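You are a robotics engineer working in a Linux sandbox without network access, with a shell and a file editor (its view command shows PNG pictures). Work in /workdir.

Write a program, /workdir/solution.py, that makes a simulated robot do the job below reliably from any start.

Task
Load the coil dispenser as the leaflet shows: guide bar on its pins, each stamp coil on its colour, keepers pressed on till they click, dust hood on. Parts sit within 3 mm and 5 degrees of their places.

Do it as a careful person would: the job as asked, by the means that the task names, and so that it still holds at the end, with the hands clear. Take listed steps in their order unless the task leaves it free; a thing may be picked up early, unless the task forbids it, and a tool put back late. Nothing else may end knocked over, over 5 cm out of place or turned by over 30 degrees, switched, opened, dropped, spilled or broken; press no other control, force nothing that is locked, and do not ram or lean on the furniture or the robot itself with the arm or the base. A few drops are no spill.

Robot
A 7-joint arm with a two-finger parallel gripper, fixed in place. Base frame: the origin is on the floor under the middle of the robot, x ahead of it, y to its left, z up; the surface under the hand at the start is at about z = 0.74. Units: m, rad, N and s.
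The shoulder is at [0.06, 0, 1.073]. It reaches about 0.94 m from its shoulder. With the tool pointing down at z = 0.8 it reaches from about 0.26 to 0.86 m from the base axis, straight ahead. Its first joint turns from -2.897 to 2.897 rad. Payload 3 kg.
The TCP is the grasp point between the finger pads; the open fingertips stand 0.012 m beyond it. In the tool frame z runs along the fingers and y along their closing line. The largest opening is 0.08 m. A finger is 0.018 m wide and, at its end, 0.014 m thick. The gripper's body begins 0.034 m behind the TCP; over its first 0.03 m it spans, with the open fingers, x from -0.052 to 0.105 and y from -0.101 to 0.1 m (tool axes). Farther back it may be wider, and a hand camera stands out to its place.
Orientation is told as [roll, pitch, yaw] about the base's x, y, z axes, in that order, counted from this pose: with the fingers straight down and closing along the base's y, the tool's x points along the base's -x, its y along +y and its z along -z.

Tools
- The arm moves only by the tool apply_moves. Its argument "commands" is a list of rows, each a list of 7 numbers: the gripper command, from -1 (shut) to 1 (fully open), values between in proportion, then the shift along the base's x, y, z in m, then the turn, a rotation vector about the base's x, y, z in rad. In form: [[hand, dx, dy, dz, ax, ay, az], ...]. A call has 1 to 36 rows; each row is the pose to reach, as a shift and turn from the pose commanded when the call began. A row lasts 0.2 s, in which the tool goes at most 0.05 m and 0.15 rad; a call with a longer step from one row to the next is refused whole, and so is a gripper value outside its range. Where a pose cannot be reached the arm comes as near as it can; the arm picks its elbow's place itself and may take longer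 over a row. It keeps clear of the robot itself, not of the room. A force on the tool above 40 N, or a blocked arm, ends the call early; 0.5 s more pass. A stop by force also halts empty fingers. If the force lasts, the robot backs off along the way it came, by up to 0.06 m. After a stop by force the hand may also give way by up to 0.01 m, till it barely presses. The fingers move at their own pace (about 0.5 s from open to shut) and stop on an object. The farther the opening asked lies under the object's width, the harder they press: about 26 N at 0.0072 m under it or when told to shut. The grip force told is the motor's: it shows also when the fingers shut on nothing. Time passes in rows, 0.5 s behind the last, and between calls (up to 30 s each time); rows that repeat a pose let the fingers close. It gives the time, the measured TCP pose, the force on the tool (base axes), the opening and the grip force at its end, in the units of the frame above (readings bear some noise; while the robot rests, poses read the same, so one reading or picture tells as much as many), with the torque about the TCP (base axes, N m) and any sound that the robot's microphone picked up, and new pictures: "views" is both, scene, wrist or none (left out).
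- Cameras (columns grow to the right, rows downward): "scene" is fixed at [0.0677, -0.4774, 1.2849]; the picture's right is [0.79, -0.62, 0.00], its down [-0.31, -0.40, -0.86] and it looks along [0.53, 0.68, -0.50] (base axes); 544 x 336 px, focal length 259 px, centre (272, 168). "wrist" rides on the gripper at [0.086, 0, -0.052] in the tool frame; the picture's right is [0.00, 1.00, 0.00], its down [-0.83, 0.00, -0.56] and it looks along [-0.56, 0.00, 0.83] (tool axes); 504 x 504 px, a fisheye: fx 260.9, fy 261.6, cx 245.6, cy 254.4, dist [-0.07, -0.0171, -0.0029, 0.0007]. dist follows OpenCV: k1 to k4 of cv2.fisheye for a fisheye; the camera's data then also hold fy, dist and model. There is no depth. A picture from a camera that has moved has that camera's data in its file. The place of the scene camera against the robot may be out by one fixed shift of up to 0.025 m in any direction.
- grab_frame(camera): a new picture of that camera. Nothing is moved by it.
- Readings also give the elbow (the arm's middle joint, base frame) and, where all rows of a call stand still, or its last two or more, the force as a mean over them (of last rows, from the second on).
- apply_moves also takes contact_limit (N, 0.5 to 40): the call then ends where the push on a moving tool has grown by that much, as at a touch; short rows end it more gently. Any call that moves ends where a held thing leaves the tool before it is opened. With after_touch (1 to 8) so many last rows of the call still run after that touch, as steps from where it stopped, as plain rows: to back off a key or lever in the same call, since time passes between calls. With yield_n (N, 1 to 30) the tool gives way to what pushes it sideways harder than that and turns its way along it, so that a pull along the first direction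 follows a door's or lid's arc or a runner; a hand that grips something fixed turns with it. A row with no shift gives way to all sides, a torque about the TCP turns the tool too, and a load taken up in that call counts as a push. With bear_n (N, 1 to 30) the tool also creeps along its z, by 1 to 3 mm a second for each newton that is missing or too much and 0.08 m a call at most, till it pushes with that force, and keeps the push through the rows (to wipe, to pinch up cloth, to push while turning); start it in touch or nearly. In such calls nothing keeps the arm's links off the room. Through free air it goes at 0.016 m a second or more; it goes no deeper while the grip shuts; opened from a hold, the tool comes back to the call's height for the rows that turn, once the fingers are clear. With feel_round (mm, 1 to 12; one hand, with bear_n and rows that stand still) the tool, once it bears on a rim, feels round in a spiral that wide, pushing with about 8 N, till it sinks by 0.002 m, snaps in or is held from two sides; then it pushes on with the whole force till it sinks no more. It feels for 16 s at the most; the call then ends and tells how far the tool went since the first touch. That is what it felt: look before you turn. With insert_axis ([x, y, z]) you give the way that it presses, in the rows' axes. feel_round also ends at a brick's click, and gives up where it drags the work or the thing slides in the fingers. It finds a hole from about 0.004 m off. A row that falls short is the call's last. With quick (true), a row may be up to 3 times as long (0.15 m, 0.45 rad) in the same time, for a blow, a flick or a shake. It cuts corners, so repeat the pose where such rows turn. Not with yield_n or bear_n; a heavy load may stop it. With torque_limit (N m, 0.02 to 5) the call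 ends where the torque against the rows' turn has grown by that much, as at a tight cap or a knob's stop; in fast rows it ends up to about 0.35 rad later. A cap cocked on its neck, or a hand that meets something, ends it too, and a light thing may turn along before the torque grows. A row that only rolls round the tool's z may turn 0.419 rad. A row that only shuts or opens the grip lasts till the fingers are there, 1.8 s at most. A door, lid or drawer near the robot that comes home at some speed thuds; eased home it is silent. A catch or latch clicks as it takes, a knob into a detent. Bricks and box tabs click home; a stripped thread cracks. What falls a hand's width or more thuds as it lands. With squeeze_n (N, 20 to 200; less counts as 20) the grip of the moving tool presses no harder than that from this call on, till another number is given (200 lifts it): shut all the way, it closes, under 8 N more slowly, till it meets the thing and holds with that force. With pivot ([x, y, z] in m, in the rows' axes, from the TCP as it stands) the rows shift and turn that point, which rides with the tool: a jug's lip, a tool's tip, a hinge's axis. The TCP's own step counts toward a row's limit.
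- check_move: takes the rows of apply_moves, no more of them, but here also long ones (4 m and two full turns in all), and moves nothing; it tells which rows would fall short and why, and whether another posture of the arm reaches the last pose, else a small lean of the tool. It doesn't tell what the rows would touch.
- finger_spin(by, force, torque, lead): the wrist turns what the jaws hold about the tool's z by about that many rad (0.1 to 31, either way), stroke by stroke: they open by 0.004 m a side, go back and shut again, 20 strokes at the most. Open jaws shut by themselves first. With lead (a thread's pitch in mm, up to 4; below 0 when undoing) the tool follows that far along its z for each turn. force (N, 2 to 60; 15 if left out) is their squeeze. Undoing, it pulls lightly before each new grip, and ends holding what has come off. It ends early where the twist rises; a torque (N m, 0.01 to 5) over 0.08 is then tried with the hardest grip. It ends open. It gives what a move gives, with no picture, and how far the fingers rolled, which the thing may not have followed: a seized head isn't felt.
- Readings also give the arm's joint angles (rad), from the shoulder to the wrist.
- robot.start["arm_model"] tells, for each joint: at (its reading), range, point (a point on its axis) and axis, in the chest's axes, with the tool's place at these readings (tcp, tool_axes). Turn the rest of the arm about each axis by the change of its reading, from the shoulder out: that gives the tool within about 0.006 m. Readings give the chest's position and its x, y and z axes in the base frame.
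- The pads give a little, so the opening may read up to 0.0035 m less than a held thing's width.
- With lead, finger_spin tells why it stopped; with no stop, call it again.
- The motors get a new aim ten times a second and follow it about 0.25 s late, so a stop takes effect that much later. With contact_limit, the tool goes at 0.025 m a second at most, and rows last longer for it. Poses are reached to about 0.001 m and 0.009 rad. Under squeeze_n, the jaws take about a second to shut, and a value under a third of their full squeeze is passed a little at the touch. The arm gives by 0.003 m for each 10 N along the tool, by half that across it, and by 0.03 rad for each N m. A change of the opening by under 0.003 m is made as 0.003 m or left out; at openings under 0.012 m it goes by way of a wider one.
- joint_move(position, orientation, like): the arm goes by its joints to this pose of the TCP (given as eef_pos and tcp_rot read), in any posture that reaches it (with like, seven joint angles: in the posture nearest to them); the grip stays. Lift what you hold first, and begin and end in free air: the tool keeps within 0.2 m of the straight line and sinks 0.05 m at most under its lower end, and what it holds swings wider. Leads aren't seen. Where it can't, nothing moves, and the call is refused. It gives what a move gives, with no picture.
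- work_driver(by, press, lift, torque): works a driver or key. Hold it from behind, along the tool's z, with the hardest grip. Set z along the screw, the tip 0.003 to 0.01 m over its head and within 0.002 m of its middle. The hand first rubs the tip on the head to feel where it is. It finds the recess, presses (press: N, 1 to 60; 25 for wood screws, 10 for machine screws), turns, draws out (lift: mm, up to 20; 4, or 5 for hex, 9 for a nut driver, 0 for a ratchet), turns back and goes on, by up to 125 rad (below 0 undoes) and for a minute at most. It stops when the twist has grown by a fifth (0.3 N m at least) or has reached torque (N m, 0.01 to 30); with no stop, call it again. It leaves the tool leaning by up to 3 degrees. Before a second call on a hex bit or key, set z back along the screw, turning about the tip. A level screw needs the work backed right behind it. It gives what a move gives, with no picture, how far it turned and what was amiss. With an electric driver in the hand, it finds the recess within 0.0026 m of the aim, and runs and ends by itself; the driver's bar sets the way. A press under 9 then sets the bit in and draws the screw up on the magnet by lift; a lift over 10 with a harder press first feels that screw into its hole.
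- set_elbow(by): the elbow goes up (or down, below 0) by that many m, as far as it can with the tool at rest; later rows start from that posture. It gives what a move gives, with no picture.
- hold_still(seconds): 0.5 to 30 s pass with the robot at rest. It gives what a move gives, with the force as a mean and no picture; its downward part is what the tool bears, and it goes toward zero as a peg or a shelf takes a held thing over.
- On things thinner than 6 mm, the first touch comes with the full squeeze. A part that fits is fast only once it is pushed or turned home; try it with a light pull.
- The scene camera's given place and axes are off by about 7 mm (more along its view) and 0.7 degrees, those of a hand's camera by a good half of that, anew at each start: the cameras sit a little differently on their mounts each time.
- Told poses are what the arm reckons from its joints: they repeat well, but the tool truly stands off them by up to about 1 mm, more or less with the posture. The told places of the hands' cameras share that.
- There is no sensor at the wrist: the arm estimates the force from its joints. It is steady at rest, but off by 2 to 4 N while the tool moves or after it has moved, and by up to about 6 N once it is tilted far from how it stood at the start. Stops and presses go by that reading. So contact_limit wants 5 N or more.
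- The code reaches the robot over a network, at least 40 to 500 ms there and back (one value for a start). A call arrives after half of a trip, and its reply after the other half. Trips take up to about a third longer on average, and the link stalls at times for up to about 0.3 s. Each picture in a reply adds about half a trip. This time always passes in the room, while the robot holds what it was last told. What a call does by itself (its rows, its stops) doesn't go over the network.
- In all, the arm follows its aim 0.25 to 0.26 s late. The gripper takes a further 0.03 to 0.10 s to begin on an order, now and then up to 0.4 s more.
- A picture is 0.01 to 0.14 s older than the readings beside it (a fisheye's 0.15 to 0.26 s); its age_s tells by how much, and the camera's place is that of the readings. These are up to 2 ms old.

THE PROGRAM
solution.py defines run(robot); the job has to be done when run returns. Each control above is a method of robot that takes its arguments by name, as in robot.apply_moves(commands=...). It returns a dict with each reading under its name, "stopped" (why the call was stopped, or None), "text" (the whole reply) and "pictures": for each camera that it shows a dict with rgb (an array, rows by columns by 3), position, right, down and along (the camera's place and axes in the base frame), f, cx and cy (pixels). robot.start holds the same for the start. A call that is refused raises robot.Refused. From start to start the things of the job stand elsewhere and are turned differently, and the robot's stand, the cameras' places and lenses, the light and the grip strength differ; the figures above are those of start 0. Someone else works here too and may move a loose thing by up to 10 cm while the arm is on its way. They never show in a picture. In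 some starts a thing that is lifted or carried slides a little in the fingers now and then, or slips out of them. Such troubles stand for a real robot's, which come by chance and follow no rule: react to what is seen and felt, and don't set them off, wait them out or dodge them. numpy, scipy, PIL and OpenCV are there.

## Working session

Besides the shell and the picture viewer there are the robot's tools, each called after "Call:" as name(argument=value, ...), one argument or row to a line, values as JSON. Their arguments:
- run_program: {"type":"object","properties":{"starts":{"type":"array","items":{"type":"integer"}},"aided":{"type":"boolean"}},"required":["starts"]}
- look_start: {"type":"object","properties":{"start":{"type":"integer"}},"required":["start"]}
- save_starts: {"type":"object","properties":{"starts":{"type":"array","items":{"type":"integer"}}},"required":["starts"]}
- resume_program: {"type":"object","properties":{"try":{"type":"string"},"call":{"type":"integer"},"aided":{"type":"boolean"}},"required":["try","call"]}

Start 0 reads:
clock: 0.0
eef_pos: [0.415, -0.0412, 1.0672]
tcp_rot: [0.0, 0.0, 0.0]
contact_force: [0.0, 0.0, 0.0]
torque: [0.0, 0.0, 0.0]
width: 0.08
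gripper_force: 0.0
joint angles: [-0.087, -0.595, -0.026, 2.651, -0.016, 1.084, -0.101]
elbow: [-0.0479, 0.007, 1.381]
chest position: [-0.0, -0.0, 1.0728]
chest axes: [[1.0, 0.0004, 0.0], [-0.0004, 1.0, 0.0], [0.0, 0.0, 1.0]]
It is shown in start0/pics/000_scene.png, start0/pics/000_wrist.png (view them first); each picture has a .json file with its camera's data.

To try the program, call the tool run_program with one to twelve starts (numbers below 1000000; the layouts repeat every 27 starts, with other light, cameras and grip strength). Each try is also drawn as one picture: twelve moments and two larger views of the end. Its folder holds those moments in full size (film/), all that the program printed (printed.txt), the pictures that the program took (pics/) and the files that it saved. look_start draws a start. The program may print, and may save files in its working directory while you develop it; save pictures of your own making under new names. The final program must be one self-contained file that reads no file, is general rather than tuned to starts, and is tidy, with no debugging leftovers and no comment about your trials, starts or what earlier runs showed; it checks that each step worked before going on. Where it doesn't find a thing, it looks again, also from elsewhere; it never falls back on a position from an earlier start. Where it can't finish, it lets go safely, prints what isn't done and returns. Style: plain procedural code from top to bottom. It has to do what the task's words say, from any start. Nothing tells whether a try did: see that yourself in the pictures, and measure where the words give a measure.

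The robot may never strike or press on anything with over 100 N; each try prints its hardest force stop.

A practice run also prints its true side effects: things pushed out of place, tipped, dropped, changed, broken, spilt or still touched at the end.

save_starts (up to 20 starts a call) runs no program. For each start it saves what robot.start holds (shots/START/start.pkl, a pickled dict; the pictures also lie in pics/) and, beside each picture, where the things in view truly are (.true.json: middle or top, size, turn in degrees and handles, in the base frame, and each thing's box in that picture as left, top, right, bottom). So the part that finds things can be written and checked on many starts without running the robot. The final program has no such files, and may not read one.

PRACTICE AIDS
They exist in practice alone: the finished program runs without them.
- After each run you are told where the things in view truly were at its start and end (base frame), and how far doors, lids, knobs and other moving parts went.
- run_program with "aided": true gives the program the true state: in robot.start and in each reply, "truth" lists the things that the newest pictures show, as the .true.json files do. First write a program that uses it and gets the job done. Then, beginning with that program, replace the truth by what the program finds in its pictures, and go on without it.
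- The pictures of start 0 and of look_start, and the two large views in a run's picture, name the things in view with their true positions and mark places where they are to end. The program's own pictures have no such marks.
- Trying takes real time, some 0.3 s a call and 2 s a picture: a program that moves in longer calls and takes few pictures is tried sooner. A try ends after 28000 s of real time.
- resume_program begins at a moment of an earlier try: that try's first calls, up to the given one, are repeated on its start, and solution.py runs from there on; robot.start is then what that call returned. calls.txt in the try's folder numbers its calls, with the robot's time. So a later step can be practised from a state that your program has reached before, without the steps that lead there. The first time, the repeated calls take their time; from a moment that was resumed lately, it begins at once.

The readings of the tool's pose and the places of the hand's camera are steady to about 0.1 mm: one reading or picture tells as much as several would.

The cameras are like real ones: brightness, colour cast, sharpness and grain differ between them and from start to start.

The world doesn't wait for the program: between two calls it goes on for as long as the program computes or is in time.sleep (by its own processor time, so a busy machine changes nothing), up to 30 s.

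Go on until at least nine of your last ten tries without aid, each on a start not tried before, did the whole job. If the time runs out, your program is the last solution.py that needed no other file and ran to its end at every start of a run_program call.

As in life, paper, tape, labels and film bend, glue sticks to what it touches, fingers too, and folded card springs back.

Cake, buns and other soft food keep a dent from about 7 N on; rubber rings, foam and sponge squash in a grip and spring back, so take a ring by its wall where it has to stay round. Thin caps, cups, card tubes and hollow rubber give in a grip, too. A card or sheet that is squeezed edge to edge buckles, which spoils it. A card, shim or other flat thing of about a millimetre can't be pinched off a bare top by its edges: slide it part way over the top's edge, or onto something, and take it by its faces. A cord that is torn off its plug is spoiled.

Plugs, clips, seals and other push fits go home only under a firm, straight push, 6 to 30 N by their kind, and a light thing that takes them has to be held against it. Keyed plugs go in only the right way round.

```bash
cd /workdir; ls -laR . | head -50; cat start0/pics/*.json; nproc; free -g; python3 -c "import cv2, scipy, numpy; print(cv2.__version__, scipy.__version__, numpy.__version__)"
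```

```text
.:
total 16
drwxr-xr-x  4 agent agent 4096 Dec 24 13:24 .
drwxr-xr-x 22 root  root  4096 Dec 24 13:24 ..
drwxr-xr-x  2 agent agent 4096 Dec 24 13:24 pics
drwxr-xr-x  3 agent agent 4096 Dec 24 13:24 start0

./pics:
total 8
drwxr-xr-x 2 agent agent 4096 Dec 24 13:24 .
drwxr-xr-x 4 agent agent 4096 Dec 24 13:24 ..

./start0:
total 12
drwxr-xr-x 3 agent agent 4096 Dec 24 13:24 .
drwxr-xr-x 4 agent agent 4096 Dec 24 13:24 ..
drwxr-xr-x 2 agent agent 4096 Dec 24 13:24 pics

./start0/pics:
total 540
drwxr-xr-x 2 agent agent   4096 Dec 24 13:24 .
drwxr-xr-x 3 agent agent   4096 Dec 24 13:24 ..
-rw-r--r-- 1 agent agent    199 Jan  1  1970 000_scene.json
-rw-r--r-- 1 agent agent 260431 Jan  1  1970 000_scene.png
-rw-r--r-- 1 agent agent    270 Jan  1  1970 000_wrist.json
-rw-r--r-- 1 agent agent 272388 Jan  1  1970 000_wrist.png
{"position": [0.0677, -0.4774, 1.2849], "right": [0.7884, -0.6152, 0.0], "down": [-0.3092, -0.3962, -0.8645], "along": [0.5318, 0.6816, -0.5026], "f": 259.1, "cx": 272.0, "cy": 168.0, "age_s": 0.067}{"position": [0.3283, -0.0416, 1.1192], "right": [-0.0006, 1.0, -0.0], "down": [0.8273, 0.0005, 0.5618], "along": [0.5618, 0.0003, -0.8273], "f": 260.9, "cx": 245.6, "cy": 254.4, "fy": 261.6, "dist": [-0.07, -0.0171, -0.0029, 0.0007], "model": "fisheye", "age_s": 0.191}2
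               total        used        free      shared  buff/cache   available
Mem:               3           0           3           0           0           3
Swap:              0           0           0
4.12.0 1.16.1 2.3.5
```

View /workdir/start0/pics/000_scene.png

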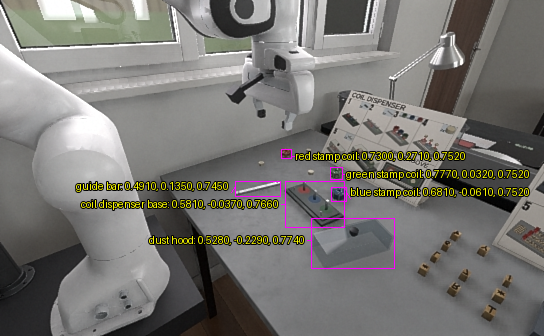

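View /workdir/start0/pics/000_wrist.png

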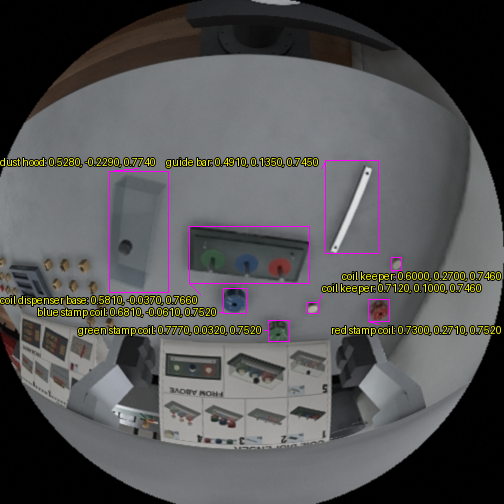

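Call:
save_starts(
  starts=[0,1,2,3,4,5,6,7,8,9,10,11,12,13,14,15,16,17,18,19],
)

```text
shots/0: start.pkl, pics/000_scene.true.json, pics/000_wrist.true.json
shots/1: start.pkl, pics/000_scene.true.json, pics/000_wrist.true.json
shots/2: start.pkl, pics/000_scene.true.json, pics/000_wrist.true.json
shots/3: start.pkl, pics/000_scene.true.json, pics/000_wrist.true.json
shots/4: start.pkl, pics/000_scene.true.json, pics/000_wrist.true.json
shots/5: start.pkl, pics/000_scene.true.json, pics/000_wrist.true.json
shots/6: start.pkl, pics/000_scene.true.json, pics/000_wrist.true.json
shots/7: start.pkl, pics/000_scene.true.json, pics/000_wrist.true.json
shots/8: start.pkl, pics/000_scene.true.json, pics/000_wrist.true.json
shots/9: start.pkl, pics/000_scene.true.json, pics/000_wrist.true.json
shots/10: start.pkl, pics/000_scene.true.json, pics/000_wrist.true.json
shots/11: start.pkl, pics/000_scene.true.json, pics/000_wrist.true.json
shots/12: start.pkl, pics/000_scene.true.json, pics/000_wrist.true.json
shots/13: start.pkl, pics/000_scene.true.json, pics/000_wrist.true.json
shots/14: start.pkl, pics/000_scene.true.json, pics/000_wrist.true.json
shots/15: start.pkl, pics/000_scene.true.json, pics/000_wrist.true.json
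shots/16: start.pkl, pics/000_scene.true.json, pics/000_wrist.true.json
shots/17: start.pkl, pics/000_scene.true.json, pics/000_wrist.true.json
shots/18: start.pkl, pics/000_scene.true.json, pics/000_wrist.true.json
shots/19: start.pkl, pics/000_scene.true.json, pics/000_wrist.true.json
```

Call:
save_starts(
  starts=[20,21,22,23,24,25,26],
)

```text
shots/20: start.pkl, pics/000_scene.true.json, pics/000_wrist.true.json
shots/21: start.pkl, pics/000_scene.true.json, pics/000_wrist.true.json
shots/22: start.pkl, pics/000_scene.true.json, pics/000_wrist.true.json
shots/23: start.pkl, pics/000_scene.true.json, pics/000_wrist.true.json
shots/24: start.pkl, pics/000_scene.true.json, pics/000_wrist.true.json
shots/25: start.pkl, pics/000_scene.true.json, pics/000_wrist.true.json
shots/26: start.pkl, pics/000_scene.true.json, pics/000_wrist.true.json
```

Call:
look_start(
  start=1,
)

```text
clock: 0.0
eef_pos: [0.3886, 0.2889, 1.0188]
tcp_rot: [-0.002, 0.0, 0.002]
contact_force: [0.0, 0.0, 0.0]
torque: [0.0, 0.0, 0.0]
width: 0.08
gripper_force: 0.1
joint angles: [0.712, -0.262, 0.01, 2.503, 0.002, 0.904, 0.717]
elbow: [0.0579, -0.001, 1.4]
chest position: [-0.0001, -0.0, 1.0729]
chest axes: [[1.0, 0.0, 0.0], [0.0, 1.0, 0.0], [0.0, 0.0, 1.0]]
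pictures: runs/003_start1/pics/000_scene.png, runs/003_start1/pics/000_wrist.png
```

```bash
cd /workdir; cat shots/0/pics/000_wrist.true.json; echo; cat shots/0/pics/000_scene.true.json; echo; python3 -c "
import pickle
d=pickle.load(open('shots/0/start.pkl','rb'))
for k,v in d.items():
    if k!='pictures': print(k, v)
for k,v in d['pictures'].items(): print(k,{a:(b if a!='rgb' else b.shape) for a,b in v.items()})
"
```

```text
{"time_s": 0.0, "things": [{"name": "coil dispenser base", "centre": [0.581, -0.037, 0.766], "size": [0.202, 0.086, 0.052], "yaw": -98.0, "tilt": 0, "foot_top_z": [0.74, 0.792], "box": [189, 226, 309, 283]}, {"name": "guide bar", "centre": [0.491, 0.135, 0.745], "size": [0.164, 0.012, 0.01], "yaw": -14.0, "tilt": 0, "foot_top_z": [0.74, 0.75], "box": [325, 160, 378, 253]}, {"name": "dust hood", "centre": [0.528, -0.229, 0.774], "size": [0.19, 0.074, 0.068], "yaw": 161.0, "tilt": 0, "foot_top_z": [0.74, 0.808], "box": [109, 171, 168, 292]}, {"name": "red stamp coil", "centre": [0.73, 0.271, 0.752], "size": [0.044, 0.044, 0.025], "yaw": 146.0, "tilt": 0, "foot_top_z": [0.74, 0.765], "box": [368, 299, 389, 321]}, {"name": "blue stamp coil", "centre": [0.681, -0.061, 0.752], "size": [0.044, 0.044, 0.025], "yaw": 15.0, "tilt": 0, "foot_top_z": [0.74, 0.765], "box": [223, 288, 246, 313]}, {"name": "green stamp coil", "centre": [0.777, 0.032, 0.752], "size": [0.044, 0.044, 0.025], "yaw": -135.0, "tilt": 0, "foot_top_z": [0.74, 0.765], "box": [268, 320, 289, 341]}, {"name": "coil keeper", "centre": [0.6, 0.27, 0.746], "size": [0.022, 0.022, 0.012], "yaw": -58.0, "tilt": 0, "foot_top_z": [0.74, 0.752], "box": [391, 257, 401, 270]}, {"name": "coil keeper", "centre": [0.712, 0.1, 0.746], "size": [0.022, 0.022, 0.012], "yaw": 112.0, "tilt": 0, "foot_top_z":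 [0.74, 0.752], "box": [307, 302, 318, 313]}]}
{"time_s": 0.0, "things": [{"name": "coil dispenser base", "centre": [0.581, -0.037, 0.766], "size": [0.202, 0.086, 0.052], "yaw": -98.0, "tilt": 0, "foot_top_z": [0.74, 0.792], "box": [285, 181, 344, 227]}, {"name": "guide bar", "centre": [0.491, 0.135, 0.745], "size": [0.164, 0.012, 0.01], "yaw": -14.0, "tilt": 0, "foot_top_z": [0.74, 0.75], "box": [235, 181, 280, 196]}, {"name": "dust hood", "centre": [0.528, -0.229, 0.774], "size": [0.19, 0.074, 0.068], "yaw": 161.0, "tilt": 0, "foot_top_z": [0.74, 0.808], "box": [311, 218, 394, 268]}, {"name": "red stamp coil", "centre": [0.73, 0.271, 0.752], "size": [0.044, 0.044, 0.025], "yaw": 146.0, "tilt": 0, "foot_top_z": [0.74, 0.765], "box": [281, 149, 291, 158]}, {"name": "blue stamp coil", "centre": [0.681, -0.061, 0.752], "size": [0.044, 0.044, 0.025], "yaw": 15.0, "tilt": 0, "foot_top_z": [0.74, 0.765], "box": [331, 187, 346, 201]}, {"name": "green stamp coil", "centre": [0.777, 0.032, 0.752], "size": [0.044, 0.044, 0.025], "yaw": -135.0, "tilt": 0, "foot_top_z": [0.74, 0.765], "box": [330, 167, 342, 179]}, {"name": "coil keeper", "centre": [0.6, 0.27, 0.746], "size": [0.022, 0.022, 0.012], "yaw": -58.0, "tilt": 0, "foot_top_z": [0.74, 0.752]}, {"name": "coil keeper", "centre": [0.712, 0.1, 0.746], "size": [0.022, 0.022, 0.012], "yaw": 112.0, "tilt": 0, "foot_top_z": [0.74, 0.752]}]}
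stopped None
text clock: 0.0
eef_pos: [0.415, -0.0412, 1.0672]
tcp_rot: [0.0, 0.0, 0.0]
contact_force: [0.0, 0.0, 0.0]
torque: [0.0, 0.0, 0.0]
width: 0.08
gripper_force: 0.0
joint angles: [-0.087, -0.595, -0.026, 2.651, -0.016, 1.084, -0.101]
elbow: [-0.0479, 0.007, 1.381]
chest position: [-0.0, -0.0, 1.0728]
chest axes: [[1.0, 0.0004, 0.0], [-0.0004, 1.0, 0.0], [0.0, 0.0, 1.0]]
clock 0.0
eef_pos [0.415, -0.0412, 1.0672]
tcp_rot [0.0, 0.0, 0.0]
contact_force [0.0, 0.0, 0.0]
torque [0.0, 0.0, 0.0]
width 0.08
gripper_force 0.0
joint angles [-0.087, -0.595, -0.026, 2.651, -0.016, 1.084, -0.101]
elbow [-0.0479, 0.007, 1.381]
chest position [-0.0, -0.0, 1.0728]
chest axes [[1.0, 0.0004, 0.0], [-0.0004, 1.0, 0.0], [0.0, 0.0, 1.0]]
arm_model {'at': [-0.08796, -0.59446, -0.02653, 2.65185, -0.01641, 1.08437, -0.1021], 'range': [[-2.86234, 2.86234], [-1.72788, 1.72788], [-2.86234, 2.86234], [0.10472, 3.03687], [-2.86234, 2.86234], [-0.57596, 3.12414], [-3.64774, 2.07694]], 'point': [[0.06, 0.0, 0.0], [0.06, 0.0, 0.0], [-0.1163, 0.0155, 0.2618], [-0.0484, 0.0073, 0.308], [0.3275, -0.0325, 0.2013], [0.3275, -0.0325, 0.2013], [0.415, -0.0415, 0.0943]], 'axis': [[0.0, 0.0, 1.0], [0.0878, 0.9961, 0.0], [-0.5579, 0.0492, 0.8285], [0.1097, 0.9939, 0.0149], [0.8793, -0.09, -0.4677], [0.1021, 0.9948, 0.0005], [-0.0002, 0.0005, -1.0]], 'slides': [False, False, False, False, False, False, False], 'tcp': [0.415, -0.0414, -0.0057], 'tool_axes': [[-1.0, 0.0002, 0.0002], [0.0002, 1.0, 0.0005], [-0.0002, 0.0005, -1.0]]}
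scene {'position': array([ 0.0677, -0.4774,  1.2849]), 'right': array([ 0.7884, -0.6152,  0.    ]), 'down': array([-0.3092, -0.3962, -0.8645]), 'along': array([ 0.5318,  0.6816, -0.5026]), 'f': 259.1, 'cx': 272.0, 'cy': 168.0, 'age_s': 0.067, 'rgb': (336, 544, 3)}
wrist {'position': array([ 0.3283, -0.0416,  1.1192]), 'right': array([-6.e-04,  1.e+00, -0.e+00]), 'down': array([8.273e-01, 5.000e-04, 5.618e-01]), 'along': array([ 5.618e-01,  3.000e-04, -8.273e-01]), 'f': 260.9, 'cx': 245.6, 'cy': 254.4, 'fy': 261.6, 'dist': array([-0.07  , -0.0171, -0.0029,  0.0007]), 'model': 'fisheye', 'age_s': 0.191, 'rgb': (504, 504, 3)}
```

View /workdir/runs/003_start1/pics/000_scene.png

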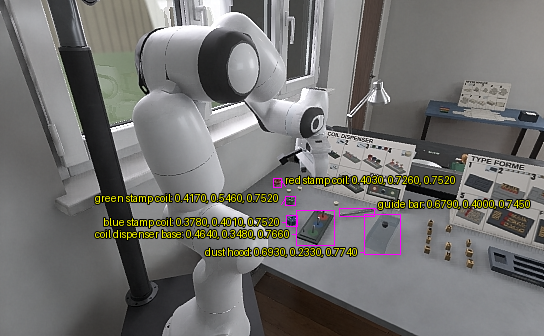

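View /workdir/runs/003_start1/pics/000_wrist.png

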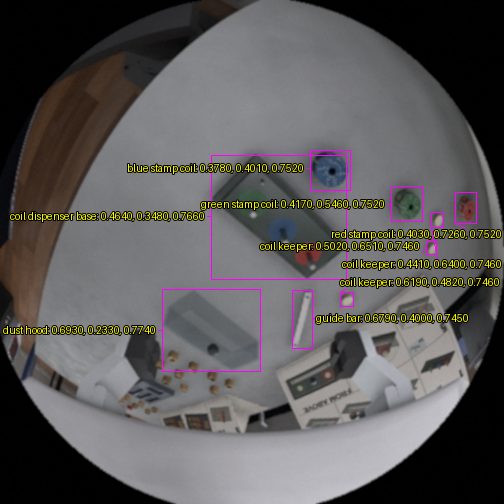

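```bash
cd /workdir; python3 -c "
import json,pickle
for s in range(27):
    d=pickle.load(open(f'shots/{s}/start.pkl','rb'))
    print('==',s,d['eef_pos'],d['tcp_rot'],d['joint angles'], d['pictures']['scene']['position'])
    seen=[]
    for c in ('wrist','scene'):
        t=json.load(open(f'shots/{s}/pics/000_{c}.true.json'))
        for th in t['things']:
            key=(th['name'],tuple(th['centre']))
            if key in seen: continue
            seen.append(key)
            x,y,z=th['centre']
            print('   ',c[0],th['name'].ljust(22),th['centre'],th['size'],th['yaw'],th['tilt'],'r=%.2f'%((x*x+y*y)**.5), {k:v for k,v in th.items() if k not in ('name','centre','size','yaw','tilt','box','foot_top_z')} or '')
"
```

```text
== 0 [0.415, -0.0412, 1.0672] [0.0, 0.0, 0.0] [-0.087, -0.595, -0.026, 2.651, -0.016, 1.084, -0.101] [ 0.0677 -0.4774  1.2849]
    w coil dispenser base    [0.581, -0.037, 0.766] [0.202, 0.086, 0.052] -98.0 0 r=0.58 
    w guide bar              [0.491, 0.135, 0.745] [0.164, 0.012, 0.01] -14.0 0 r=0.51 
    w dust hood              [0.528, -0.229, 0.774] [0.19, 0.074, 0.068] 161.0 0 r=0.58 
    w red stamp coil         [0.73, 0.271, 0.752] [0.044, 0.044, 0.025] 146.0 0 r=0.78 
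    w blue stamp coil        [0.681, -0.061, 0.752] [0.044, 0.044, 0.025] 15.0 0 r=0.68 
    w green stamp coil       [0.777, 0.032, 0.752] [0.044, 0.044, 0.025] -135.0 0 r=0.78 
    w coil keeper            [0.6, 0.27, 0.746] [0.022, 0.022, 0.012] -58.0 0 r=0.66 
    w coil keeper            [0.712, 0.1, 0.746] [0.022, 0.022, 0.012] 112.0 0 r=0.72 
== 1 [0.3886, 0.2889, 1.0188] [-0.002, 0.0, 0.002] [0.712, -0.262, 0.01, 2.503, 0.002, 0.904, 0.717] [ 0.0574 -0.4711  1.4465]
    w coil dispenser base    [0.464, 0.348, 0.766] [0.202, 0.086, 0.052] -133.0 0 r=0.58 
    w guide bar              [0.679, 0.4, 0.745] [0.164, 0.012, 0.01] 179.0 0 r=0.79 
    w dust hood              [0.693, 0.233, 0.774] [0.19, 0.074, 0.068] 39.0 0 r=0.73 
    w red stamp coil         [0.403, 0.726, 0.752] [0.044, 0.044, 0.025] 97.0 0 r=0.83 
    w blue stamp coil        [0.378, 0.401, 0.752] [0.044, 0.044, 0.025] -144.0 0 r=0.55 
    w green stamp coil       [0.417, 0.546, 0.752] [0.044, 0.044, 0.025] -56.0 0 r=0.69 
    w coil keeper            [0.619, 0.482, 0.746] [0.022, 0.022, 0.012] -136.0 0 r=0.78 
    w coil keeper            [0.441, 0.64, 0.746] [0.022, 0.022, 0.012] 12.0 0 r=0.78 
    w coil keeper            [0.502, 0.651, 0.746] [0.022, 0.022, 0.012] -44.0 0 r=0.82 
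== 2 [0.1123, 0.4721, 1.048] [0.0, 0.0, 0.0] [1.297, -0.192, 0.159, 2.347, 0.037, 0.984, 1.433] [0.3992 0.4906 1.4297]
    w coil dispenser base    [0.558, 0.448, 0.766] [0.202, 0.086, 0.052] -44.0 0 r=0.72 
    w guide bar              [0.46, 0.354, 0.745] [0.164, 0.012, 0.01] -12.0 0 r=0.58 
    w dust hood              [0.687, 0.235, 0.774] [0.19, 0.074, 0.068] -131.0 0 r=0.73 
    w red stamp coil         [0.349, 0.54, 0.752] [0.044, 0.044, 0.025] 97.0 0 r=0.64 
    w blue stamp coil        [0.419, 0.607, 0.752] [0.044, 0.044, 0.025] 119.0 0 r=0.74 
    w green stamp coil       [0.347, 0.667, 0.752] [0.044, 0.044, 0.025] -28.0 0 r=0.75 
    w coil keeper            [0.414, 0.507, 0.746] [0.022, 0.022, 0.012] -13.0 0 r=0.65 
    w coil keeper            [0.568, 0.55, 0.746] [0.022, 0.022, 0.012] 16.0 0 r=0.79 
    w coil keeper            [0.371, 0.452, 0.746] [0.022, 0.022, 0.012] 60.0 0 r=0.58 
== 3 [0.3862, 0.1567, 1.0642] [-0.002, 0.002, 0.002] [0.419, -0.574, 0.028, 2.646, 0.017, 1.073, 0.433] [ 0.0481 -0.4772  1.4374]
    w coil dispenser base    [0.69, -0.058, 0.766] [0.202, 0.086, 0.052] -74.0 0 r=0.69 
    w guide bar              [0.792, -0.079, 0.745] [0.164, 0.012, 0.01] 84.0 0 r=0.80 
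    w dust hood              [0.713, -0.301, 0.774] [0.19, 0.074, 0.068] -91.0 0 r=0.77 
    w red stamp coil         [0.578, -0.13, 0.752] [0.044, 0.044, 0.025] -94.0 0 r=0.59 
    w blue stamp coil        [0.651, 0.256, 0.752] [0.044, 0.044, 0.025] -11.0 0 r=0.70 
    w green stamp coil       [0.693, 0.18, 0.752] [0.044, 0.044, 0.025] 102.0 0 r=0.72 
    w coil keeper            [0.591, -0.04, 0.746] [0.022, 0.022, 0.012] 41.0 0 r=0.59 
    w coil keeper            [0.719, 0.262, 0.746] [0.022, 0.022, 0.012] -46.0 0 r=0.77 
    w coil keeper            [0.826, 0.213, 0.746] [0.022, 0.022, 0.012] -113.0 0 r=0.85 
== 4 [0.2828, 0.3757, 1.0424] [0.004, -0.003, -0.005] [1.023, -0.302, 0.012, 2.477, 0.003, 0.963, 1.038] [ 0.0439 -0.4683  1.4536]
    w coil dispenser base    [0.502, 0.317, 0.766] [0.202, 0.086, 0.052] -167.0 0 r=0.59 
    w guide bar              [0.629, 0.461, 0.745] [0.164, 0.012, 0.01] -42.0 0 r=0.78 
    w dust hood              [0.722, 0.248, 0.774] [0.19, 0.074, 0.068] 15.0 0 r=0.76 
    w red stamp coil         [0.504, 0.558, 0.752] [0.044, 0.044, 0.025] 149.0 0 r=0.75 
    w blue stamp coil        [0.46, 0.779, 0.752] [0.044, 0.044, 0.025] 175.0 0 r=0.90 
    w green stamp coil       [0.367, 0.469, 0.752] [0.044, 0.044, 0.025] -121.0 0 r=0.60 
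    w coil keeper            [0.677, 0.506, 0.746] [0.022, 0.022, 0.012] 37.0 0 r=0.85 
    w coil keeper            [0.437, 0.579, 0.746] [0.022, 0.022, 0.012] -128.0 0 r=0.73 
    w coil keeper            [0.45, 0.643, 0.746] [0.022, 0.022, 0.012] 21.0 0 r=0.78 
== 5 [0.3407, 0.3121, 1.0146] [0.0, 0.0, 0.001] [0.812, -0.314, 0.026, 2.564, 0.01, 0.89, 0.827] [ 0.072  -0.6306  1.4461]
    w coil dispenser base    [0.587, -0.003, 0.766] [0.202, 0.086, 0.052] 34.0 0 r=0.59 
    w guide bar              [0.751, 0.046, 0.745] [0.164, 0.012, 0.01] 85.0 0 r=0.75 
    w dust hood              [0.62, -0.235, 0.774] [0.19, 0.074, 0.068] 7.0 0 r=0.66 
    w red stamp coil         [0.712, 0.17, 0.752] [0.044, 0.044, 0.025] -103.0 0 r=0.73 
    w blue stamp coil        [0.519, 0.304, 0.752] [0.044, 0.044, 0.025] 105.0 0 r=0.60 
    w green stamp coil       [0.514, 0.144, 0.752] [0.044, 0.044, 0.025] -57.0 0 r=0.53 
    w coil keeper            [0.632, 0.153, 0.746] [0.022, 0.022, 0.012] 79.0 0 r=0.65 
    w coil keeper            [0.748, 0.333, 0.746] [0.022, 0.022, 0.012] -113.0 0 r=0.82 
    w coil keeper            [0.841, 0.328, 0.746] [0.022, 0.022, 0.012] 77.0 0 r=0.90 
== 6 [0.449, 0.3246, 1.0315] [0.0, 0.0, 0.0] [0.688, -0.077, 0.009, 2.267, 0.002, 0.949, 0.695] [ 0.0748 -0.6435  1.4405]
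    w coil dispenser base    [0.684, 0.009, 0.766] [0.202, 0.086, 0.052] -100.0 0 r=0.68 
    w guide bar              [0.788, 0.01, 0.745] [0.164, 0.012, 0.01] -86.0 0 r=0.79 
    w dust hood              [0.663, -0.196, 0.774] [0.19, 0.074, 0.068] 149.0 0 r=0.69 
    w red stamp coil         [0.694, 0.368, 0.752] [0.044, 0.044, 0.025] 23.0 0 r=0.79 
    w blue stamp coil        [0.862, 0.326, 0.752] [0.044, 0.044, 0.025] -149.0 0 r=0.92 
    w green stamp coil       [0.569, 0.258, 0.752] [0.044, 0.044, 0.025] 106.0 0 r=0.62 
    w coil keeper            [0.7, 0.171, 0.746] [0.022, 0.022, 0.012] 79.0 0 r=0.72 
    w coil keeper            [0.531, 0.163, 0.746] [0.022, 0.022, 0.012] 71.0 0 r=0.56 
    w coil keeper            [0.725, 0.254, 0.746] [0.022, 0.022, 0.012] 40.0 0 r=0.77 
== 7 [0.3969, -0.2791, 1.0709] [0.0, 0.0, 0.0] [0.152, -0.469, -0.777, 2.41, -0.363, 1.105, -0.4] [ 0.3949 -0.6267  1.2784]
    w coil dispenser base    [0.654, -0.095, 0.766] [0.202, 0.086, 0.052] -94.0 0 r=0.66 
    w guide bar              [0.753, -0.061, 0.745] [0.164, 0.012, 0.01] -107.0 0 r=0.76 
    w dust hood              [0.613, -0.285, 0.774] [0.19, 0.074, 0.068] -165.0 0 r=0.68 
    w red stamp coil         [0.759, 0.092, 0.752] [0.044, 0.044, 0.025] 155.0 0 r=0.76 
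    w blue stamp coil        [0.501, 0.105, 0.752] [0.044, 0.044, 0.025] -49.0 0 r=0.51 
    w green stamp coil       [0.478, -0.068, 0.752] [0.044, 0.044, 0.025] 109.0 0 r=0.48 
    w coil keeper            [0.916, 0.219, 0.746] [0.022, 0.022, 0.012] -100.0 0 r=0.94 
    w coil keeper            [0.565, -0.135, 0.746] [0.022, 0.022, 0.012] -143.0 0 r=0.58 
    w coil keeper            [0.697, 0.179, 0.746] [0.022, 0.022, 0.012] 43.0 0 r=0.72 
    w star type              [0.605, -0.43, 0.752] [0.016, 0.021, 0.023] -86.0 0 r=0.74 
    w letter r type          [0.605, -0.495, 0.752] [0.015, 0.021, 0.023] 88.0 0 r=0.78 
    w letter l type          [0.665, -0.43, 0.752] [0.012, 0.021, 0.023] 88.0 0 r=0.79 
== 8 [0.3942, -0.1964, 0.9983] [0.002, 0.0, 0.0] [0.028, -0.454, -0.569, 2.67, -0.309, 0.887, -0.293] [ 0.4144 -0.4788  1.2805]
    w coil dispenser base    [0.6, -0.105, 0.766] [0.202, 0.086, 0.052] 175.0 0 r=0.61 
    w guide bar              [0.781, -0.034, 0.745] [0.164, 0.012, 0.01] 76.0 0 r=0.78 
    w dust hood              [0.701, -0.246, 0.774] [0.19, 0.074, 0.068] -5.0 0 r=0.74 
    w red stamp coil         [0.602, 0.022, 0.752] [0.044, 0.044, 0.025] -179.0 0 r=0.60 
    w blue stamp coil        [0.606, 0.189, 0.752] [0.044, 0.044, 0.025] -173.0 0 r=0.63 
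    w green stamp coil       [0.876, 0.269, 0.752] [0.044, 0.044, 0.025] -127.0 0 r=0.92 
    w coil keeper            [0.792, 0.287, 0.746] [0.022, 0.022, 0.012] 114.0 0 r=0.84 
    w coil keeper            [0.608, 0.098, 0.746] [0.022, 0.022, 0.012] -148.0 0 r=0.62 
    w coil keeper            [0.704, 0.101, 0.746] [0.022, 0.022, 0.012] -108.0 0 r=0.71 
    w star type              [0.605, -0.38, 0.752] [0.016, 0.021, 0.023] -86.0 0 r=0.71 
    w letter r type          [0.605, -0.445, 0.752] [0.015, 0.021, 0.023] 88.0 0 r=0.75 
    w letter l type          [0.665, -0.38, 0.752] [0.012, 0.021, 0.023] 88.0 0 r=0.77 
    w figure seven type      [0.665, -0.445, 0.752] [0.014, 0.021, 0.023] 90.0 0 r=0.80 
== 9 [0.3734, 0.3744, 1.0096] [0.0, 0.0, 0.0] [0.866, -0.099, 0.009, 2.356, 0.002, 0.887, 0.874] [ 0.2323 -0.4822  1.4364]
    w coil dispenser base    [0.628, 0.122, 0.766] [0.202, 0.086, 0.052] 89.0 0 r=0.64 
    w guide bar              [0.519, 0.16, 0.745] [0.164, 0.012, 0.01] -77.0 0 r=0.54 
    w dust hood              [0.727, -0.104, 0.774] [0.19, 0.074, 0.068] -66.0 0 r=0.73 
    w red stamp coil         [0.597, 0.347, 0.752] [0.044, 0.044, 0.025] 145.0 0 r=0.69 
    w blue stamp coil        [0.746, 0.305, 0.752] [0.044, 0.044, 0.025] 58.0 0 r=0.81 
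    w green stamp coil       [0.758, 0.056, 0.752] [0.044, 0.044, 0.025] -65.0 0 r=0.76 
    w coil keeper            [0.807, 0.465, 0.746] [0.022, 0.022, 0.012] -72.0 0 r=0.93 
    w coil keeper            [0.692, 0.391, 0.746] [0.022, 0.022, 0.012] -91.0 0 r=0.79 
== 10 [0.395, 0.0681, 1.0769] [0.0, 0.0, 0.002] [0.262, -0.661, -0.056, 2.672, -0.038, 1.129, 0.234] [ 0.4197 -0.4862  1.4385]
    w coil dispenser base    [0.608, -0.025, 0.766] [0.202, 0.086, 0.052] -162.0 0 r=0.61 
    w guide bar              [0.764, 0.05, 0.745] [0.164, 0.012, 0.01] -75.0 0 r=0.77 
    w dust hood              [0.664, -0.213, 0.774] [0.19, 0.074, 0.068] -133.0 0 r=0.70 
    w red stamp coil         [0.672, 0.133, 0.752] [0.044, 0.044, 0.025] -14.0 0 r=0.69 
    w blue stamp coil        [0.741, 0.19, 0.752] [0.044, 0.044, 0.025] -159.0 0 r=0.76 
    w green stamp coil       [0.49, 0.144, 0.752] [0.044, 0.044, 0.025] -169.0 0 r=0.51 
    w coil keeper            [0.585, 0.133, 0.746] [0.022, 0.022, 0.012] -1.0 0 r=0.60 
    w coil keeper            [0.674, 0.346, 0.746] [0.022, 0.022, 0.012] 131.0 0 r=0.76 
    w coil keeper            [0.591, 0.31, 0.746] [0.022, 0.022, 0.012] -88.0 0 r=0.67 
== 11 [0.5122, 0.1279, 1.0093] [0.0, 0.002, 0.0] [0.274, -0.152, 0.002, 2.414, 0.002, 0.88, 0.276] [ 0.2487 -0.6353  1.2936]
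    w coil dispenser base    [0.768, -0.022, 0.766] [0.202, 0.086, 0.052] -87.0 0 r=0.77 
    w guide bar              [0.847, -0.045, 0.745] [0.164, 0.012, 0.01] -90.0 0 r=0.85 
    w dust hood              [0.63, -0.264, 0.774] [0.19, 0.074, 0.068] 92.0 0 r=0.68 
    w red stamp coil         [0.835, -0.21, 0.752] [0.044, 0.044, 0.025] 124.0 0 r=0.86 
    w blue stamp coil        [0.744, 0.181, 0.752] [0.044, 0.044, 0.025] -47.0 0 r=0.77 
    w green stamp coil       [0.599, 0.042, 0.752] [0.044, 0.044, 0.025] -54.0 0 r=0.60 
    w coil keeper            [0.909, 0.224, 0.746] [0.022, 0.022, 0.012] 1.0 0 r=0.94 
    w coil keeper            [0.638, -0.036, 0.746] [0.022, 0.022, 0.012] 39.0 0 r=0.64 
    w coil keeper            [0.712, 0.283, 0.746] [0.022, 0.022, 0.012] -174.0 0 r=0.77 
== 12 [0.3713, -0.3175, 1.0579] [0.0, 0.0, 0.002] [0.113, -0.45, -0.85, 2.41, -0.38, 1.073, -0.496] [ 0.4084 -0.4825  1.2745]
    w coil dispenser base    [0.55, 0.041, 0.766] [0.202, 0.086, 0.052] -90.0 0 r=0.55 
    w guide bar              [0.58, -0.168, 0.745] [0.164, 0.012, 0.01] 179.0 0 r=0.60 
    w dust hood              [0.657, -0.32, 0.774] [0.19, 0.074, 0.068] -18.0 0 r=0.73 
    w red stamp coil         [0.746, 0.095, 0.752] [0.044, 0.044, 0.025] -50.0 0 r=0.75 
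    w blue stamp coil        [0.722, 0.165, 0.752] [0.044, 0.044, 0.025] 179.0 0 r=0.74 
    w green stamp coil       [0.739, -0.134, 0.752] [0.044, 0.044, 0.025] 48.0 0 r=0.75 
    w coil keeper            [0.801, 0.166, 0.746] [0.022, 0.022, 0.012] -45.0 0 r=0.82 
    w coil keeper            [0.613, 0.239, 0.746] [0.022, 0.022, 0.012] 27.0 0 r=0.66 
    w coil keeper            [0.675, -0.018, 0.746] [0.022, 0.022, 0.012] -21.0 0 r=0.68 
    w star type              [0.605, -0.43, 0.752] [0.016, 0.021, 0.023] -86.0 0 r=0.74 
    w letter r type          [0.605, -0.495, 0.752] [0.015, 0.021, 0.023] 88.0 0 r=0.78 
    w letter l type          [0.665, -0.43, 0.752] [0.012, 0.021, 0.023] 88.0 0 r=0.79 
== 13 [0.3866, 0.293, 1.037] [0.0, 0.0, 0.0] [0.726, -0.284, 0.003, 2.475, 0.002, 0.951, 0.73] [0.3996 0.6368 1.4311]
    w coil dispenser base    [0.483, 0.446, 0.766] [0.202, 0.086, 0.052] -174.0 0 r=0.66 
    w guide bar              [0.657, 0.535, 0.745] [0.164, 0.012, 0.01] -38.0 0 r=0.85 
    w dust hood              [0.628, 0.31, 0.774] [0.19, 0.074, 0.068] -142.0 0 r=0.70 
    w red stamp coil         [0.357, 0.521, 0.752] [0.044, 0.044, 0.025] 142.0 0 r=0.63 
    w blue stamp coil        [0.406, 0.675, 0.752] [0.044, 0.044, 0.025] 0.0 0 r=0.79 
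    w green stamp coil       [0.257, 0.484, 0.752] [0.044, 0.044, 0.025] 135.0 0 r=0.55 
    w coil keeper            [0.471, 0.627, 0.746] [0.022, 0.022, 0.012] 102.0 0 r=0.78 
    w coil keeper            [0.407, 0.571, 0.746] [0.022, 0.022, 0.012] 63.0 0 r=0.70 
    w coil keeper            [0.499, 0.673, 0.746] [0.022, 0.022, 0.012] 13.0 0 r=0.84 
== 14 [0.478, 0.0822, 1.003] [0.0, 0.0, 0.0] [0.194, -0.274, 0.002, 2.56, 0.0, 0.855, 0.194] [0.2353 0.4915 1.2728]
    w coil dispenser base    [0.56, 0.482, 0.766] [0.202, 0.086, 0.052] 134.0 0 r=0.74 
    w guide bar              [0.625, 0.529, 0.745] [0.164, 0.012, 0.01] -46.0 0 r=0.82 
    w dust hood              [0.662, 0.33, 0.774] [0.19, 0.074, 0.068] 50.0 0 r=0.74 
    w red stamp coil         [0.251, 0.502, 0.752] [0.044, 0.044, 0.025] -22.0 0 r=0.56 
    w blue stamp coil        [0.417, 0.612, 0.752] [0.044, 0.044, 0.025] 15.0 0 r=0.74 
    w green stamp coil       [0.417, 0.402, 0.752] [0.044, 0.044, 0.025] 103.0 0 r=0.58 
    w coil keeper            [0.535, 0.316, 0.746] [0.022, 0.022, 0.012] 160.0 0 r=0.62 
    w coil keeper            [0.5, 0.665, 0.746] [0.022, 0.022, 0.012] -159.0 0 r=0.83 
    w coil keeper            [0.359, 0.712, 0.746] [0.022, 0.022, 0.012] 164.0 0 r=0.80 
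    w star type              [0.732, 0.194, 0.752] [0.016, 0.021, 0.023] -41.0 0 r=0.76 
    w letter r type          [0.778, 0.148, 0.752] [0.015, 0.021, 0.023] 133.0 0 r=0.79 
    w letter l type          [0.774, 0.237, 0.752] [0.012, 0.021, 0.023] 133.0 0 r=0.81 
    w letter t type          [0.824, 0.103, 0.752] [0.016, 0.021, 0.023] -42.0 0 r=0.83 
    w figure seven type      [0.82, 0.191, 0.752] [0.014, 0.021, 0.023] 135.0 0 r=0.84 
== 15 [0.2102, 0.5036, 0.9914] [0.0, 0.0, 0.0] [1.278, 0.033, 0.003, 2.248, 0.0, 0.862, 1.281] [ 0.4128 -0.4712  1.4511]
    w coil dispenser base    [0.451, 0.488, 0.766] [0.202, 0.086, 0.052] -4.0 0 r=0.66 
    w guide bar              [0.575, 0.559, 0.745] [0.164, 0.012, 0.01] -52.0 0 r=0.80 
    w dust hood              [0.569, 0.332, 0.774] [0.19, 0.074, 0.068] 43.0 0 r=0.66 
    w red stamp coil         [0.483, 0.7, 0.752] [0.044, 0.044, 0.025] -135.0 0 r=0.85 
    w blue stamp coil        [0.346, 0.61, 0.752] [0.044, 0.044, 0.025] -77.0 0 r=0.70 
    w green stamp coil       [0.275, 0.564, 0.752] [0.044, 0.044, 0.025] 76.0 0 r=0.63 
    w coil keeper            [0.403, 0.677, 0.746] [0.022, 0.022, 0.012] 136.0 0 r=0.79 
    w coil keeper            [0.313, 0.815, 0.746] [0.022, 0.022, 0.012] 123.0 0 r=0.87 
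    w coil keeper            [0.209, 0.653, 0.746] [0.022, 0.022, 0.012] -106.0 0 r=0.69 
== 16 [0.0795, 0.4893, 1.0194] [0.0, 0.0, 0.0] [1.22, -0.115, 0.307, 2.339, 0.044, 0.913, 1.499] [ 0.4122 -0.4697  1.2958]
    w coil dispenser base    [0.54, 0.481, 0.766] [0.202, 0.086, 0.052] -48.0 0 r=0.72 
    w guide bar              [0.587, 0.556, 0.745] [0.164, 0.012, 0.01] 133.0 0 r=0.81 
    w dust hood              [0.579, 0.258, 0.774] [0.19, 0.074, 0.068] -129.0 0 r=0.63 
    w red stamp coil         [0.443, 0.388, 0.752] [0.044, 0.044, 0.025] -121.0 0 r=0.59 
    w blue stamp coil        [0.309, 0.671, 0.752] [0.044, 0.044, 0.025] 108.0 0 r=0.74 
    w green stamp coil       [0.289, 0.452, 0.752] [0.044, 0.044, 0.025] -108.0 0 r=0.54 
    w coil keeper            [0.461, 0.665, 0.746] [0.022, 0.022, 0.012] -4.0 0 r=0.81 
    w coil keeper            [0.41, 0.457, 0.746] [0.022, 0.022, 0.012] -66.0 0 r=0.61 
== 17 [0.4922, 0.0499, 1.0443] [-0.007, -0.002, 0.005] [0.11, -0.307, 0.007, 2.477, -0.007, 0.972, 0.115] [ 0.076  -0.6441  1.4417]
    w coil dispenser base    [0.536, 0.127, 0.766] [0.202, 0.086, 0.052] -94.0 0 r=0.55 
    w guide bar              [0.644, 0.164, 0.745] [0.164, 0.012, 0.01] -93.0 0 r=0.66 
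    w dust hood              [0.6, -0.15, 0.774] [0.19, 0.074, 0.068] 66.0 0 r=0.62 
    w red stamp coil         [0.724, 0.182, 0.752] [0.044, 0.044, 0.025] -154.0 0 r=0.75 
    w blue stamp coil        [0.712, 0.405, 0.752] [0.044, 0.044, 0.025] -143.0 0 r=0.82 
    w green stamp coil       [0.735, 0.295, 0.752] [0.044, 0.044, 0.025] 116.0 0 r=0.79 
    w coil keeper            [0.626, 0.335, 0.746] [0.022, 0.022, 0.012] 70.0 0 r=0.71 
    w coil keeper            [0.7, 0.017, 0.746] [0.022, 0.022, 0.012] -29.0 0 r=0.70 
    w coil keeper            [0.599, 0.269, 0.746] [0.022, 0.022, 0.012] 41.0 0 r=0.66 
== 18 [0.4619, 0.2946, 1.0496] [0.0, 0.0, 0.0] [0.632, -0.122, 0.0, 2.269, 0.0, 0.993, 0.634] [ 0.3996 -0.6232  1.2818]
    w coil dispenser base    [0.652, 0.01, 0.766] [0.202, 0.086, 0.052] -90.0 0 r=0.65 
    w guide bar              [0.76, 0.047, 0.745] [0.164, 0.012, 0.01] -112.0 0 r=0.76 
    w dust hood              [0.682, -0.201, 0.774] [0.19, 0.074, 0.068] 146.0 0 r=0.71 
    w red stamp coil         [0.518, 0.0, 0.752] [0.044, 0.044, 0.025] -71.0 0 r=0.52 
    w blue stamp coil        [0.607, 0.338, 0.752] [0.044, 0.044, 0.025] -135.0 0 r=0.69 
    w green stamp coil       [0.687, 0.275, 0.752] [0.044, 0.044, 0.025] -167.0 0 r=0.74 
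    w coil keeper            [0.589, 0.19, 0.746] [0.022, 0.022, 0.012] 108.0 0 r=0.62 
    w coil keeper            [0.686, 0.175, 0.746] [0.022, 0.022, 0.012] -151.0 0 r=0.71 
    w coil keeper            [0.734, 0.201, 0.746] [0.022, 0.022, 0.012] -96.0 0 r=0.76 
== 19 [0.2015, 0.3545, 0.9825] [0.0, 0.0, 0.0] [1.171, -0.377, 0.021, 2.716, 0.01, 0.803, 1.183] [ 0.3865 -0.6249  1.2844]
    w coil dispenser base    [0.433, 0.494, 0.766] [0.202, 0.086, 0.052] 32.0 0 r=0.66 
    w guide bar              [0.594, 0.558, 0.745] [0.164, 0.012, 0.01] 129.0 0 r=0.81 
    w dust hood              [0.664, 0.231, 0.774] [0.19, 0.074, 0.068] -127.0 0 r=0.70 
    w red stamp coil         [0.552, 0.316, 0.752] [0.044, 0.044, 0.025] 175.0 0 r=0.64 
    w blue stamp coil        [0.33, 0.602, 0.752] [0.044, 0.044, 0.025] 134.0 0 r=0.69 
    w green stamp coil       [0.67, 0.431, 0.752] [0.044, 0.044, 0.025] 174.0 0 r=0.80 
    w coil keeper            [0.416, 0.765, 0.746] [0.022, 0.022, 0.012] -86.0 0 r=0.87 
    w coil keeper            [0.464, 0.678, 0.746] [0.022, 0.022, 0.012] -17.0 0 r=0.82 
    w coil keeper            [0.304, 0.747, 0.746] [0.022, 0.022, 0.012] -8.0 0 r=0.81 
== 20 [0.4447, 0.0025, 1.0666] [0.0, 0.0, 0.0] [0.007, -0.497, 0.0, 2.581, 0.0, 1.058, 0.007] [ 0.076  -0.4805  1.2946]
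    w coil dispenser base    [0.641, -0.034, 0.766] [0.202, 0.086, 0.052] -9.0 0 r=0.64 
    w guide bar              [0.54, 0.069, 0.745] [0.164, 0.012, 0.01] -172.0 0 r=0.54 
    w dust hood              [0.682, -0.171, 0.774] [0.19, 0.074, 0.068] 173.0 0 r=0.70 
    w red stamp coil         [0.605, 0.141, 0.752] [0.044, 0.044, 0.025] -95.0 0 r=0.62 
    w blue stamp coil        [0.667, 0.353, 0.752] [0.044, 0.044, 0.025] -43.0 0 r=0.75 
    w green stamp coil       [0.72, 0.15, 0.752] [0.044, 0.044, 0.025] 111.0 0 r=0.74 
    w coil keeper            [0.756, 0.246, 0.746] [0.022, 0.022, 0.012] 73.0 0 r=0.80 
    w coil keeper            [0.772, 0.057, 0.746] [0.022, 0.022, 0.012] 73.0 0 r=0.77 
    w coil keeper            [0.505, 0.117, 0.746] [0.022, 0.022, 0.012] -80.0 0 r=0.52 
== 21 [0.405, 0.0706, 1.0067] [0.0, 0.0, 0.0] [0.173, -0.527, 0.03, 2.768, 0.019, 0.901, 0.187] [0.2349 0.4931 1.2727]
    w coil dispenser base    [0.445, 0.43, 0.766] [0.202, 0.086, 0.052] -79.0 0 r=0.62 
    w guide bar              [0.562, 0.567, 0.745] [0.164, 0.012, 0.01] 4.0 0 r=0.80 
    w dust hood              [0.673, 0.311, 0.774] [0.19, 0.074, 0.068] 108.0 0 r=0.74 
    w red stamp coil         [0.431, 0.671, 0.752] [0.044, 0.044, 0.025] 50.0 0 r=0.80 
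    w blue stamp coil        [0.234, 0.577, 0.752] [0.044, 0.044, 0.025] 78.0 0 r=0.62 
    w green stamp coil       [0.335, 0.747, 0.752] [0.044, 0.044, 0.025] 178.0 0 r=0.82 
    w coil keeper            [0.663, 0.498, 0.746] [0.022, 0.022, 0.012] -7.0 0 r=0.83 
    w coil keeper            [0.344, 0.528, 0.746] [0.022, 0.022, 0.012] 77.0 0 r=0.63 
    w coil keeper            [0.379, 0.58, 0.746] [0.022, 0.022, 0.012] 144.0 0 r=0.69 
    w star type              [0.732, 0.194, 0.752] [0.016, 0.021, 0.023] -41.0 0 r=0.76 
== 22 [0.4481, 0.0221, 1.0888] [0.0, 0.0, 0.0] [0.049, -0.504, 0.007, 2.527, 0.003, 1.119, 0.054] [0.3964 0.4879 1.4308]
    w coil dispenser base    [0.647, 0.088, 0.766] [0.202, 0.086, 0.052] -92.0 0 r=0.65 
    w guide bar              [0.76, 0.009, 0.745] [0.164, 0.012, 0.01] -63.0 0 r=0.76 
    w dust hood              [0.698, -0.171, 0.774] [0.19, 0.074, 0.068] -150.0 0 r=0.72 
    w red stamp coil         [0.712, 0.379, 0.752] [0.044, 0.044, 0.025] 5.0 0 r=0.81 
    w blue stamp coil        [0.756, 0.305, 0.752] [0.044, 0.044, 0.025] -179.0 0 r=0.82 
    w green stamp coil       [0.743, 0.177, 0.752] [0.044, 0.044, 0.025] 166.0 0 r=0.76 
    w coil keeper            [0.71, 0.241, 0.746] [0.022, 0.022, 0.012] -79.0 0 r=0.75 
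    w coil keeper            [0.546, 0.081, 0.746] [0.022, 0.022, 0.012] -135.0 0 r=0.55 
    w coil keeper            [0.553, 0.205, 0.746] [0.022, 0.022, 0.012] 136.0 0 r=0.59 
== 23 [0.372, -0.2489, 1.0672] [0.0, -0.002, 0.002] [-0.201, -0.497, -0.442, 2.536, -0.234, 1.073, -0.483] [ 0.4213 -0.6401  1.438 ]
    w coil dispenser base    [0.542, -0.037, 0.766] [0.202, 0.086, 0.052] -7.0 0 r=0.54 
    w guide bar              [0.669, -0.222, 0.745] [0.164, 0.012, 0.01] 178.0 0 r=0.70 
    w dust hood              [0.677, -0.363, 0.774] [0.19, 0.074, 0.068] 179.0 0 r=0.77 
    w red stamp coil         [0.617, -0.155, 0.752] [0.044, 0.044, 0.025] -169.0 0 r=0.64 
    w blue stamp coil        [0.651, 0.152, 0.752] [0.044, 0.044, 0.025] -173.0 0 r=0.67 
    w green stamp coil       [0.702, 0.07, 0.752] [0.044, 0.044, 0.025] 119.0 0 r=0.71 
    w coil keeper            [0.754, 0.234, 0.746] [0.022, 0.022, 0.012] 165.0 0 r=0.79 
    w coil keeper            [0.687, -0.079, 0.746] [0.022, 0.022, 0.012] -85.0 0 r=0.69 
    w coil keeper            [0.592, 0.079, 0.746] [0.022, 0.022, 0.012] -20.0 0 r=0.60 
    w star type              [0.605, -0.43, 0.752] [0.016, 0.021, 0.023] -86.0 0 r=0.74 
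== 24 [0.4341, 0.0993, 1.0003] [0.0, 0.002, -0.002] [0.234, -0.393, 0.026, 2.677, 0.014, 0.859, 0.251] [ 0.0738 -0.6372  1.2823]
    w coil dispenser base    [0.559, -0.091, 0.766] [0.202, 0.086, 0.052] -176.0 0 r=0.57 
    w guide bar              [0.719, -0.029, 0.745] [0.164, 0.012, 0.01] -97.0 0 r=0.72 
    w dust hood              [0.588, -0.242, 0.774] [0.19, 0.074, 0.068] 20.0 0 r=0.64 
    w red stamp coil         [0.528, 0.209, 0.752] [0.044, 0.044, 0.025] 166.0 0 r=0.57 
    w blue stamp coil        [0.576, 0.092, 0.752] [0.044, 0.044, 0.025] -39.0 0 r=0.58 
    w green stamp coil       [0.77, 0.111, 0.752] [0.044, 0.044, 0.025] 28.0 0 r=0.78 
    w coil keeper            [0.849, 0.214, 0.746] [0.022, 0.022, 0.012] -110.0 0 r=0.88 
    w coil keeper            [0.682, 0.097, 0.746] [0.022, 0.022, 0.012] -107.0 0 r=0.69 
== 25 [0.4406, 0.1129, 1.0553] [0.0, 0.0, 0.0] [0.257, -0.443, 0.03, 2.567, 0.016, 1.018, 0.276] [ 0.2358 -0.4832  1.4376]
    w coil dispenser base    [0.515, -0.052, 0.766] [0.202, 0.086, 0.052] 72.0 0 r=0.52 
    w guide bar              [0.777, 0.06, 0.745] [0.164, 0.012, 0.01] -80.0 0 r=0.78 
    w dust hood              [0.703, -0.25, 0.774] [0.19, 0.074, 0.068] 12.0 0 r=0.75 
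    w red stamp coil         [0.605, 0.169, 0.752] [0.044, 0.044, 0.025] -135.0 0 r=0.63 
    w blue stamp coil        [0.706, 0.184, 0.752] [0.044, 0.044, 0.025] 55.0 0 r=0.73 
    w green stamp coil       [0.576, 0.319, 0.752] [0.044, 0.044, 0.025] -180.0 0 r=0.66 
    w coil keeper            [0.648, -0.148, 0.746] [0.022, 0.022, 0.012] 31.0 0 r=0.66 
    w coil keeper            [0.725, 0.323, 0.746] [0.022, 0.022, 0.012] 115.0 0 r=0.79 
    w coil keeper            [0.574, 0.09, 0.746] [0.022, 0.022, 0.012] -142.0 0 r=0.58 
== 26 [0.3683, -0.2788, 1.003] [0.002, 0.0, 0.0] [0.22, -0.508, -0.942, 2.566, -0.503, 0.956, -0.351] [ 0.0705 -0.5064  1.2763]
    w coil dispenser base    [0.359, -0.381, 0.766] [0.202, 0.086, 0.052] 60.0 0 r=0.52 
    w guide bar              [0.421, -0.563, 0.745] [0.164, 0.012, 0.01] -39.0 0 r=0.70 
    w dust hood              [0.267, -0.584, 0.774] [0.19, 0.074, 0.068] -67.0 0 r=0.64 
    w red stamp coil         [0.471, -0.533, 0.752] [0.044, 0.044, 0.025] 51.0 0 r=0.71 
    w blue stamp coil        [0.529, -0.491, 0.752] [0.044, 0.044, 0.025] -118.0 0 r=0.72 
    w green stamp coil       [0.619, -0.372, 0.752] [0.044, 0.044, 0.025] -100.0 0 r=0.72 
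    w coil keeper            [0.52, -0.375, 0.746] [0.022, 0.022, 0.012] 56.0 0 r=0.64 
    w coil keeper            [0.506, -0.216, 0.746] [0.022, 0.022, 0.012] 116.0 0 r=0.55 
    w coil keeper            [0.687, -0.408, 0.746] [0.022, 0.022, 0.012] -160.0 0 r=0.80 
```

```bash
cd /workdir; mkdir -p v; python3 -c "
import cv2,pickle,numpy as np
for g in range(3):
    ims=[pickle.load(open(f'shots/{s}/start.pkl','rb'))['pictures']['wrist']['rgb'] for s in range(9*g,9*g+9)]
    m=np.vstack([np.hstack(ims[i*3:i*3+3]) for i in range(3)])
    cv2.imwrite(f'v/w{g}.png',m[...,::-1])
    ims=[pickle.load(open(f'shots/{s}/start.pkl','rb'))['pictures']['scene']['rgb'] for s in range(9*g,9*g+9)]
    m=np.vstack([np.hstack(ims[i*3:i*3+3]) for i in range(3)])
    cv2.imwrite(f'v/s{g}.png',m[...,::-1])
"
```

```text
(no output)
```

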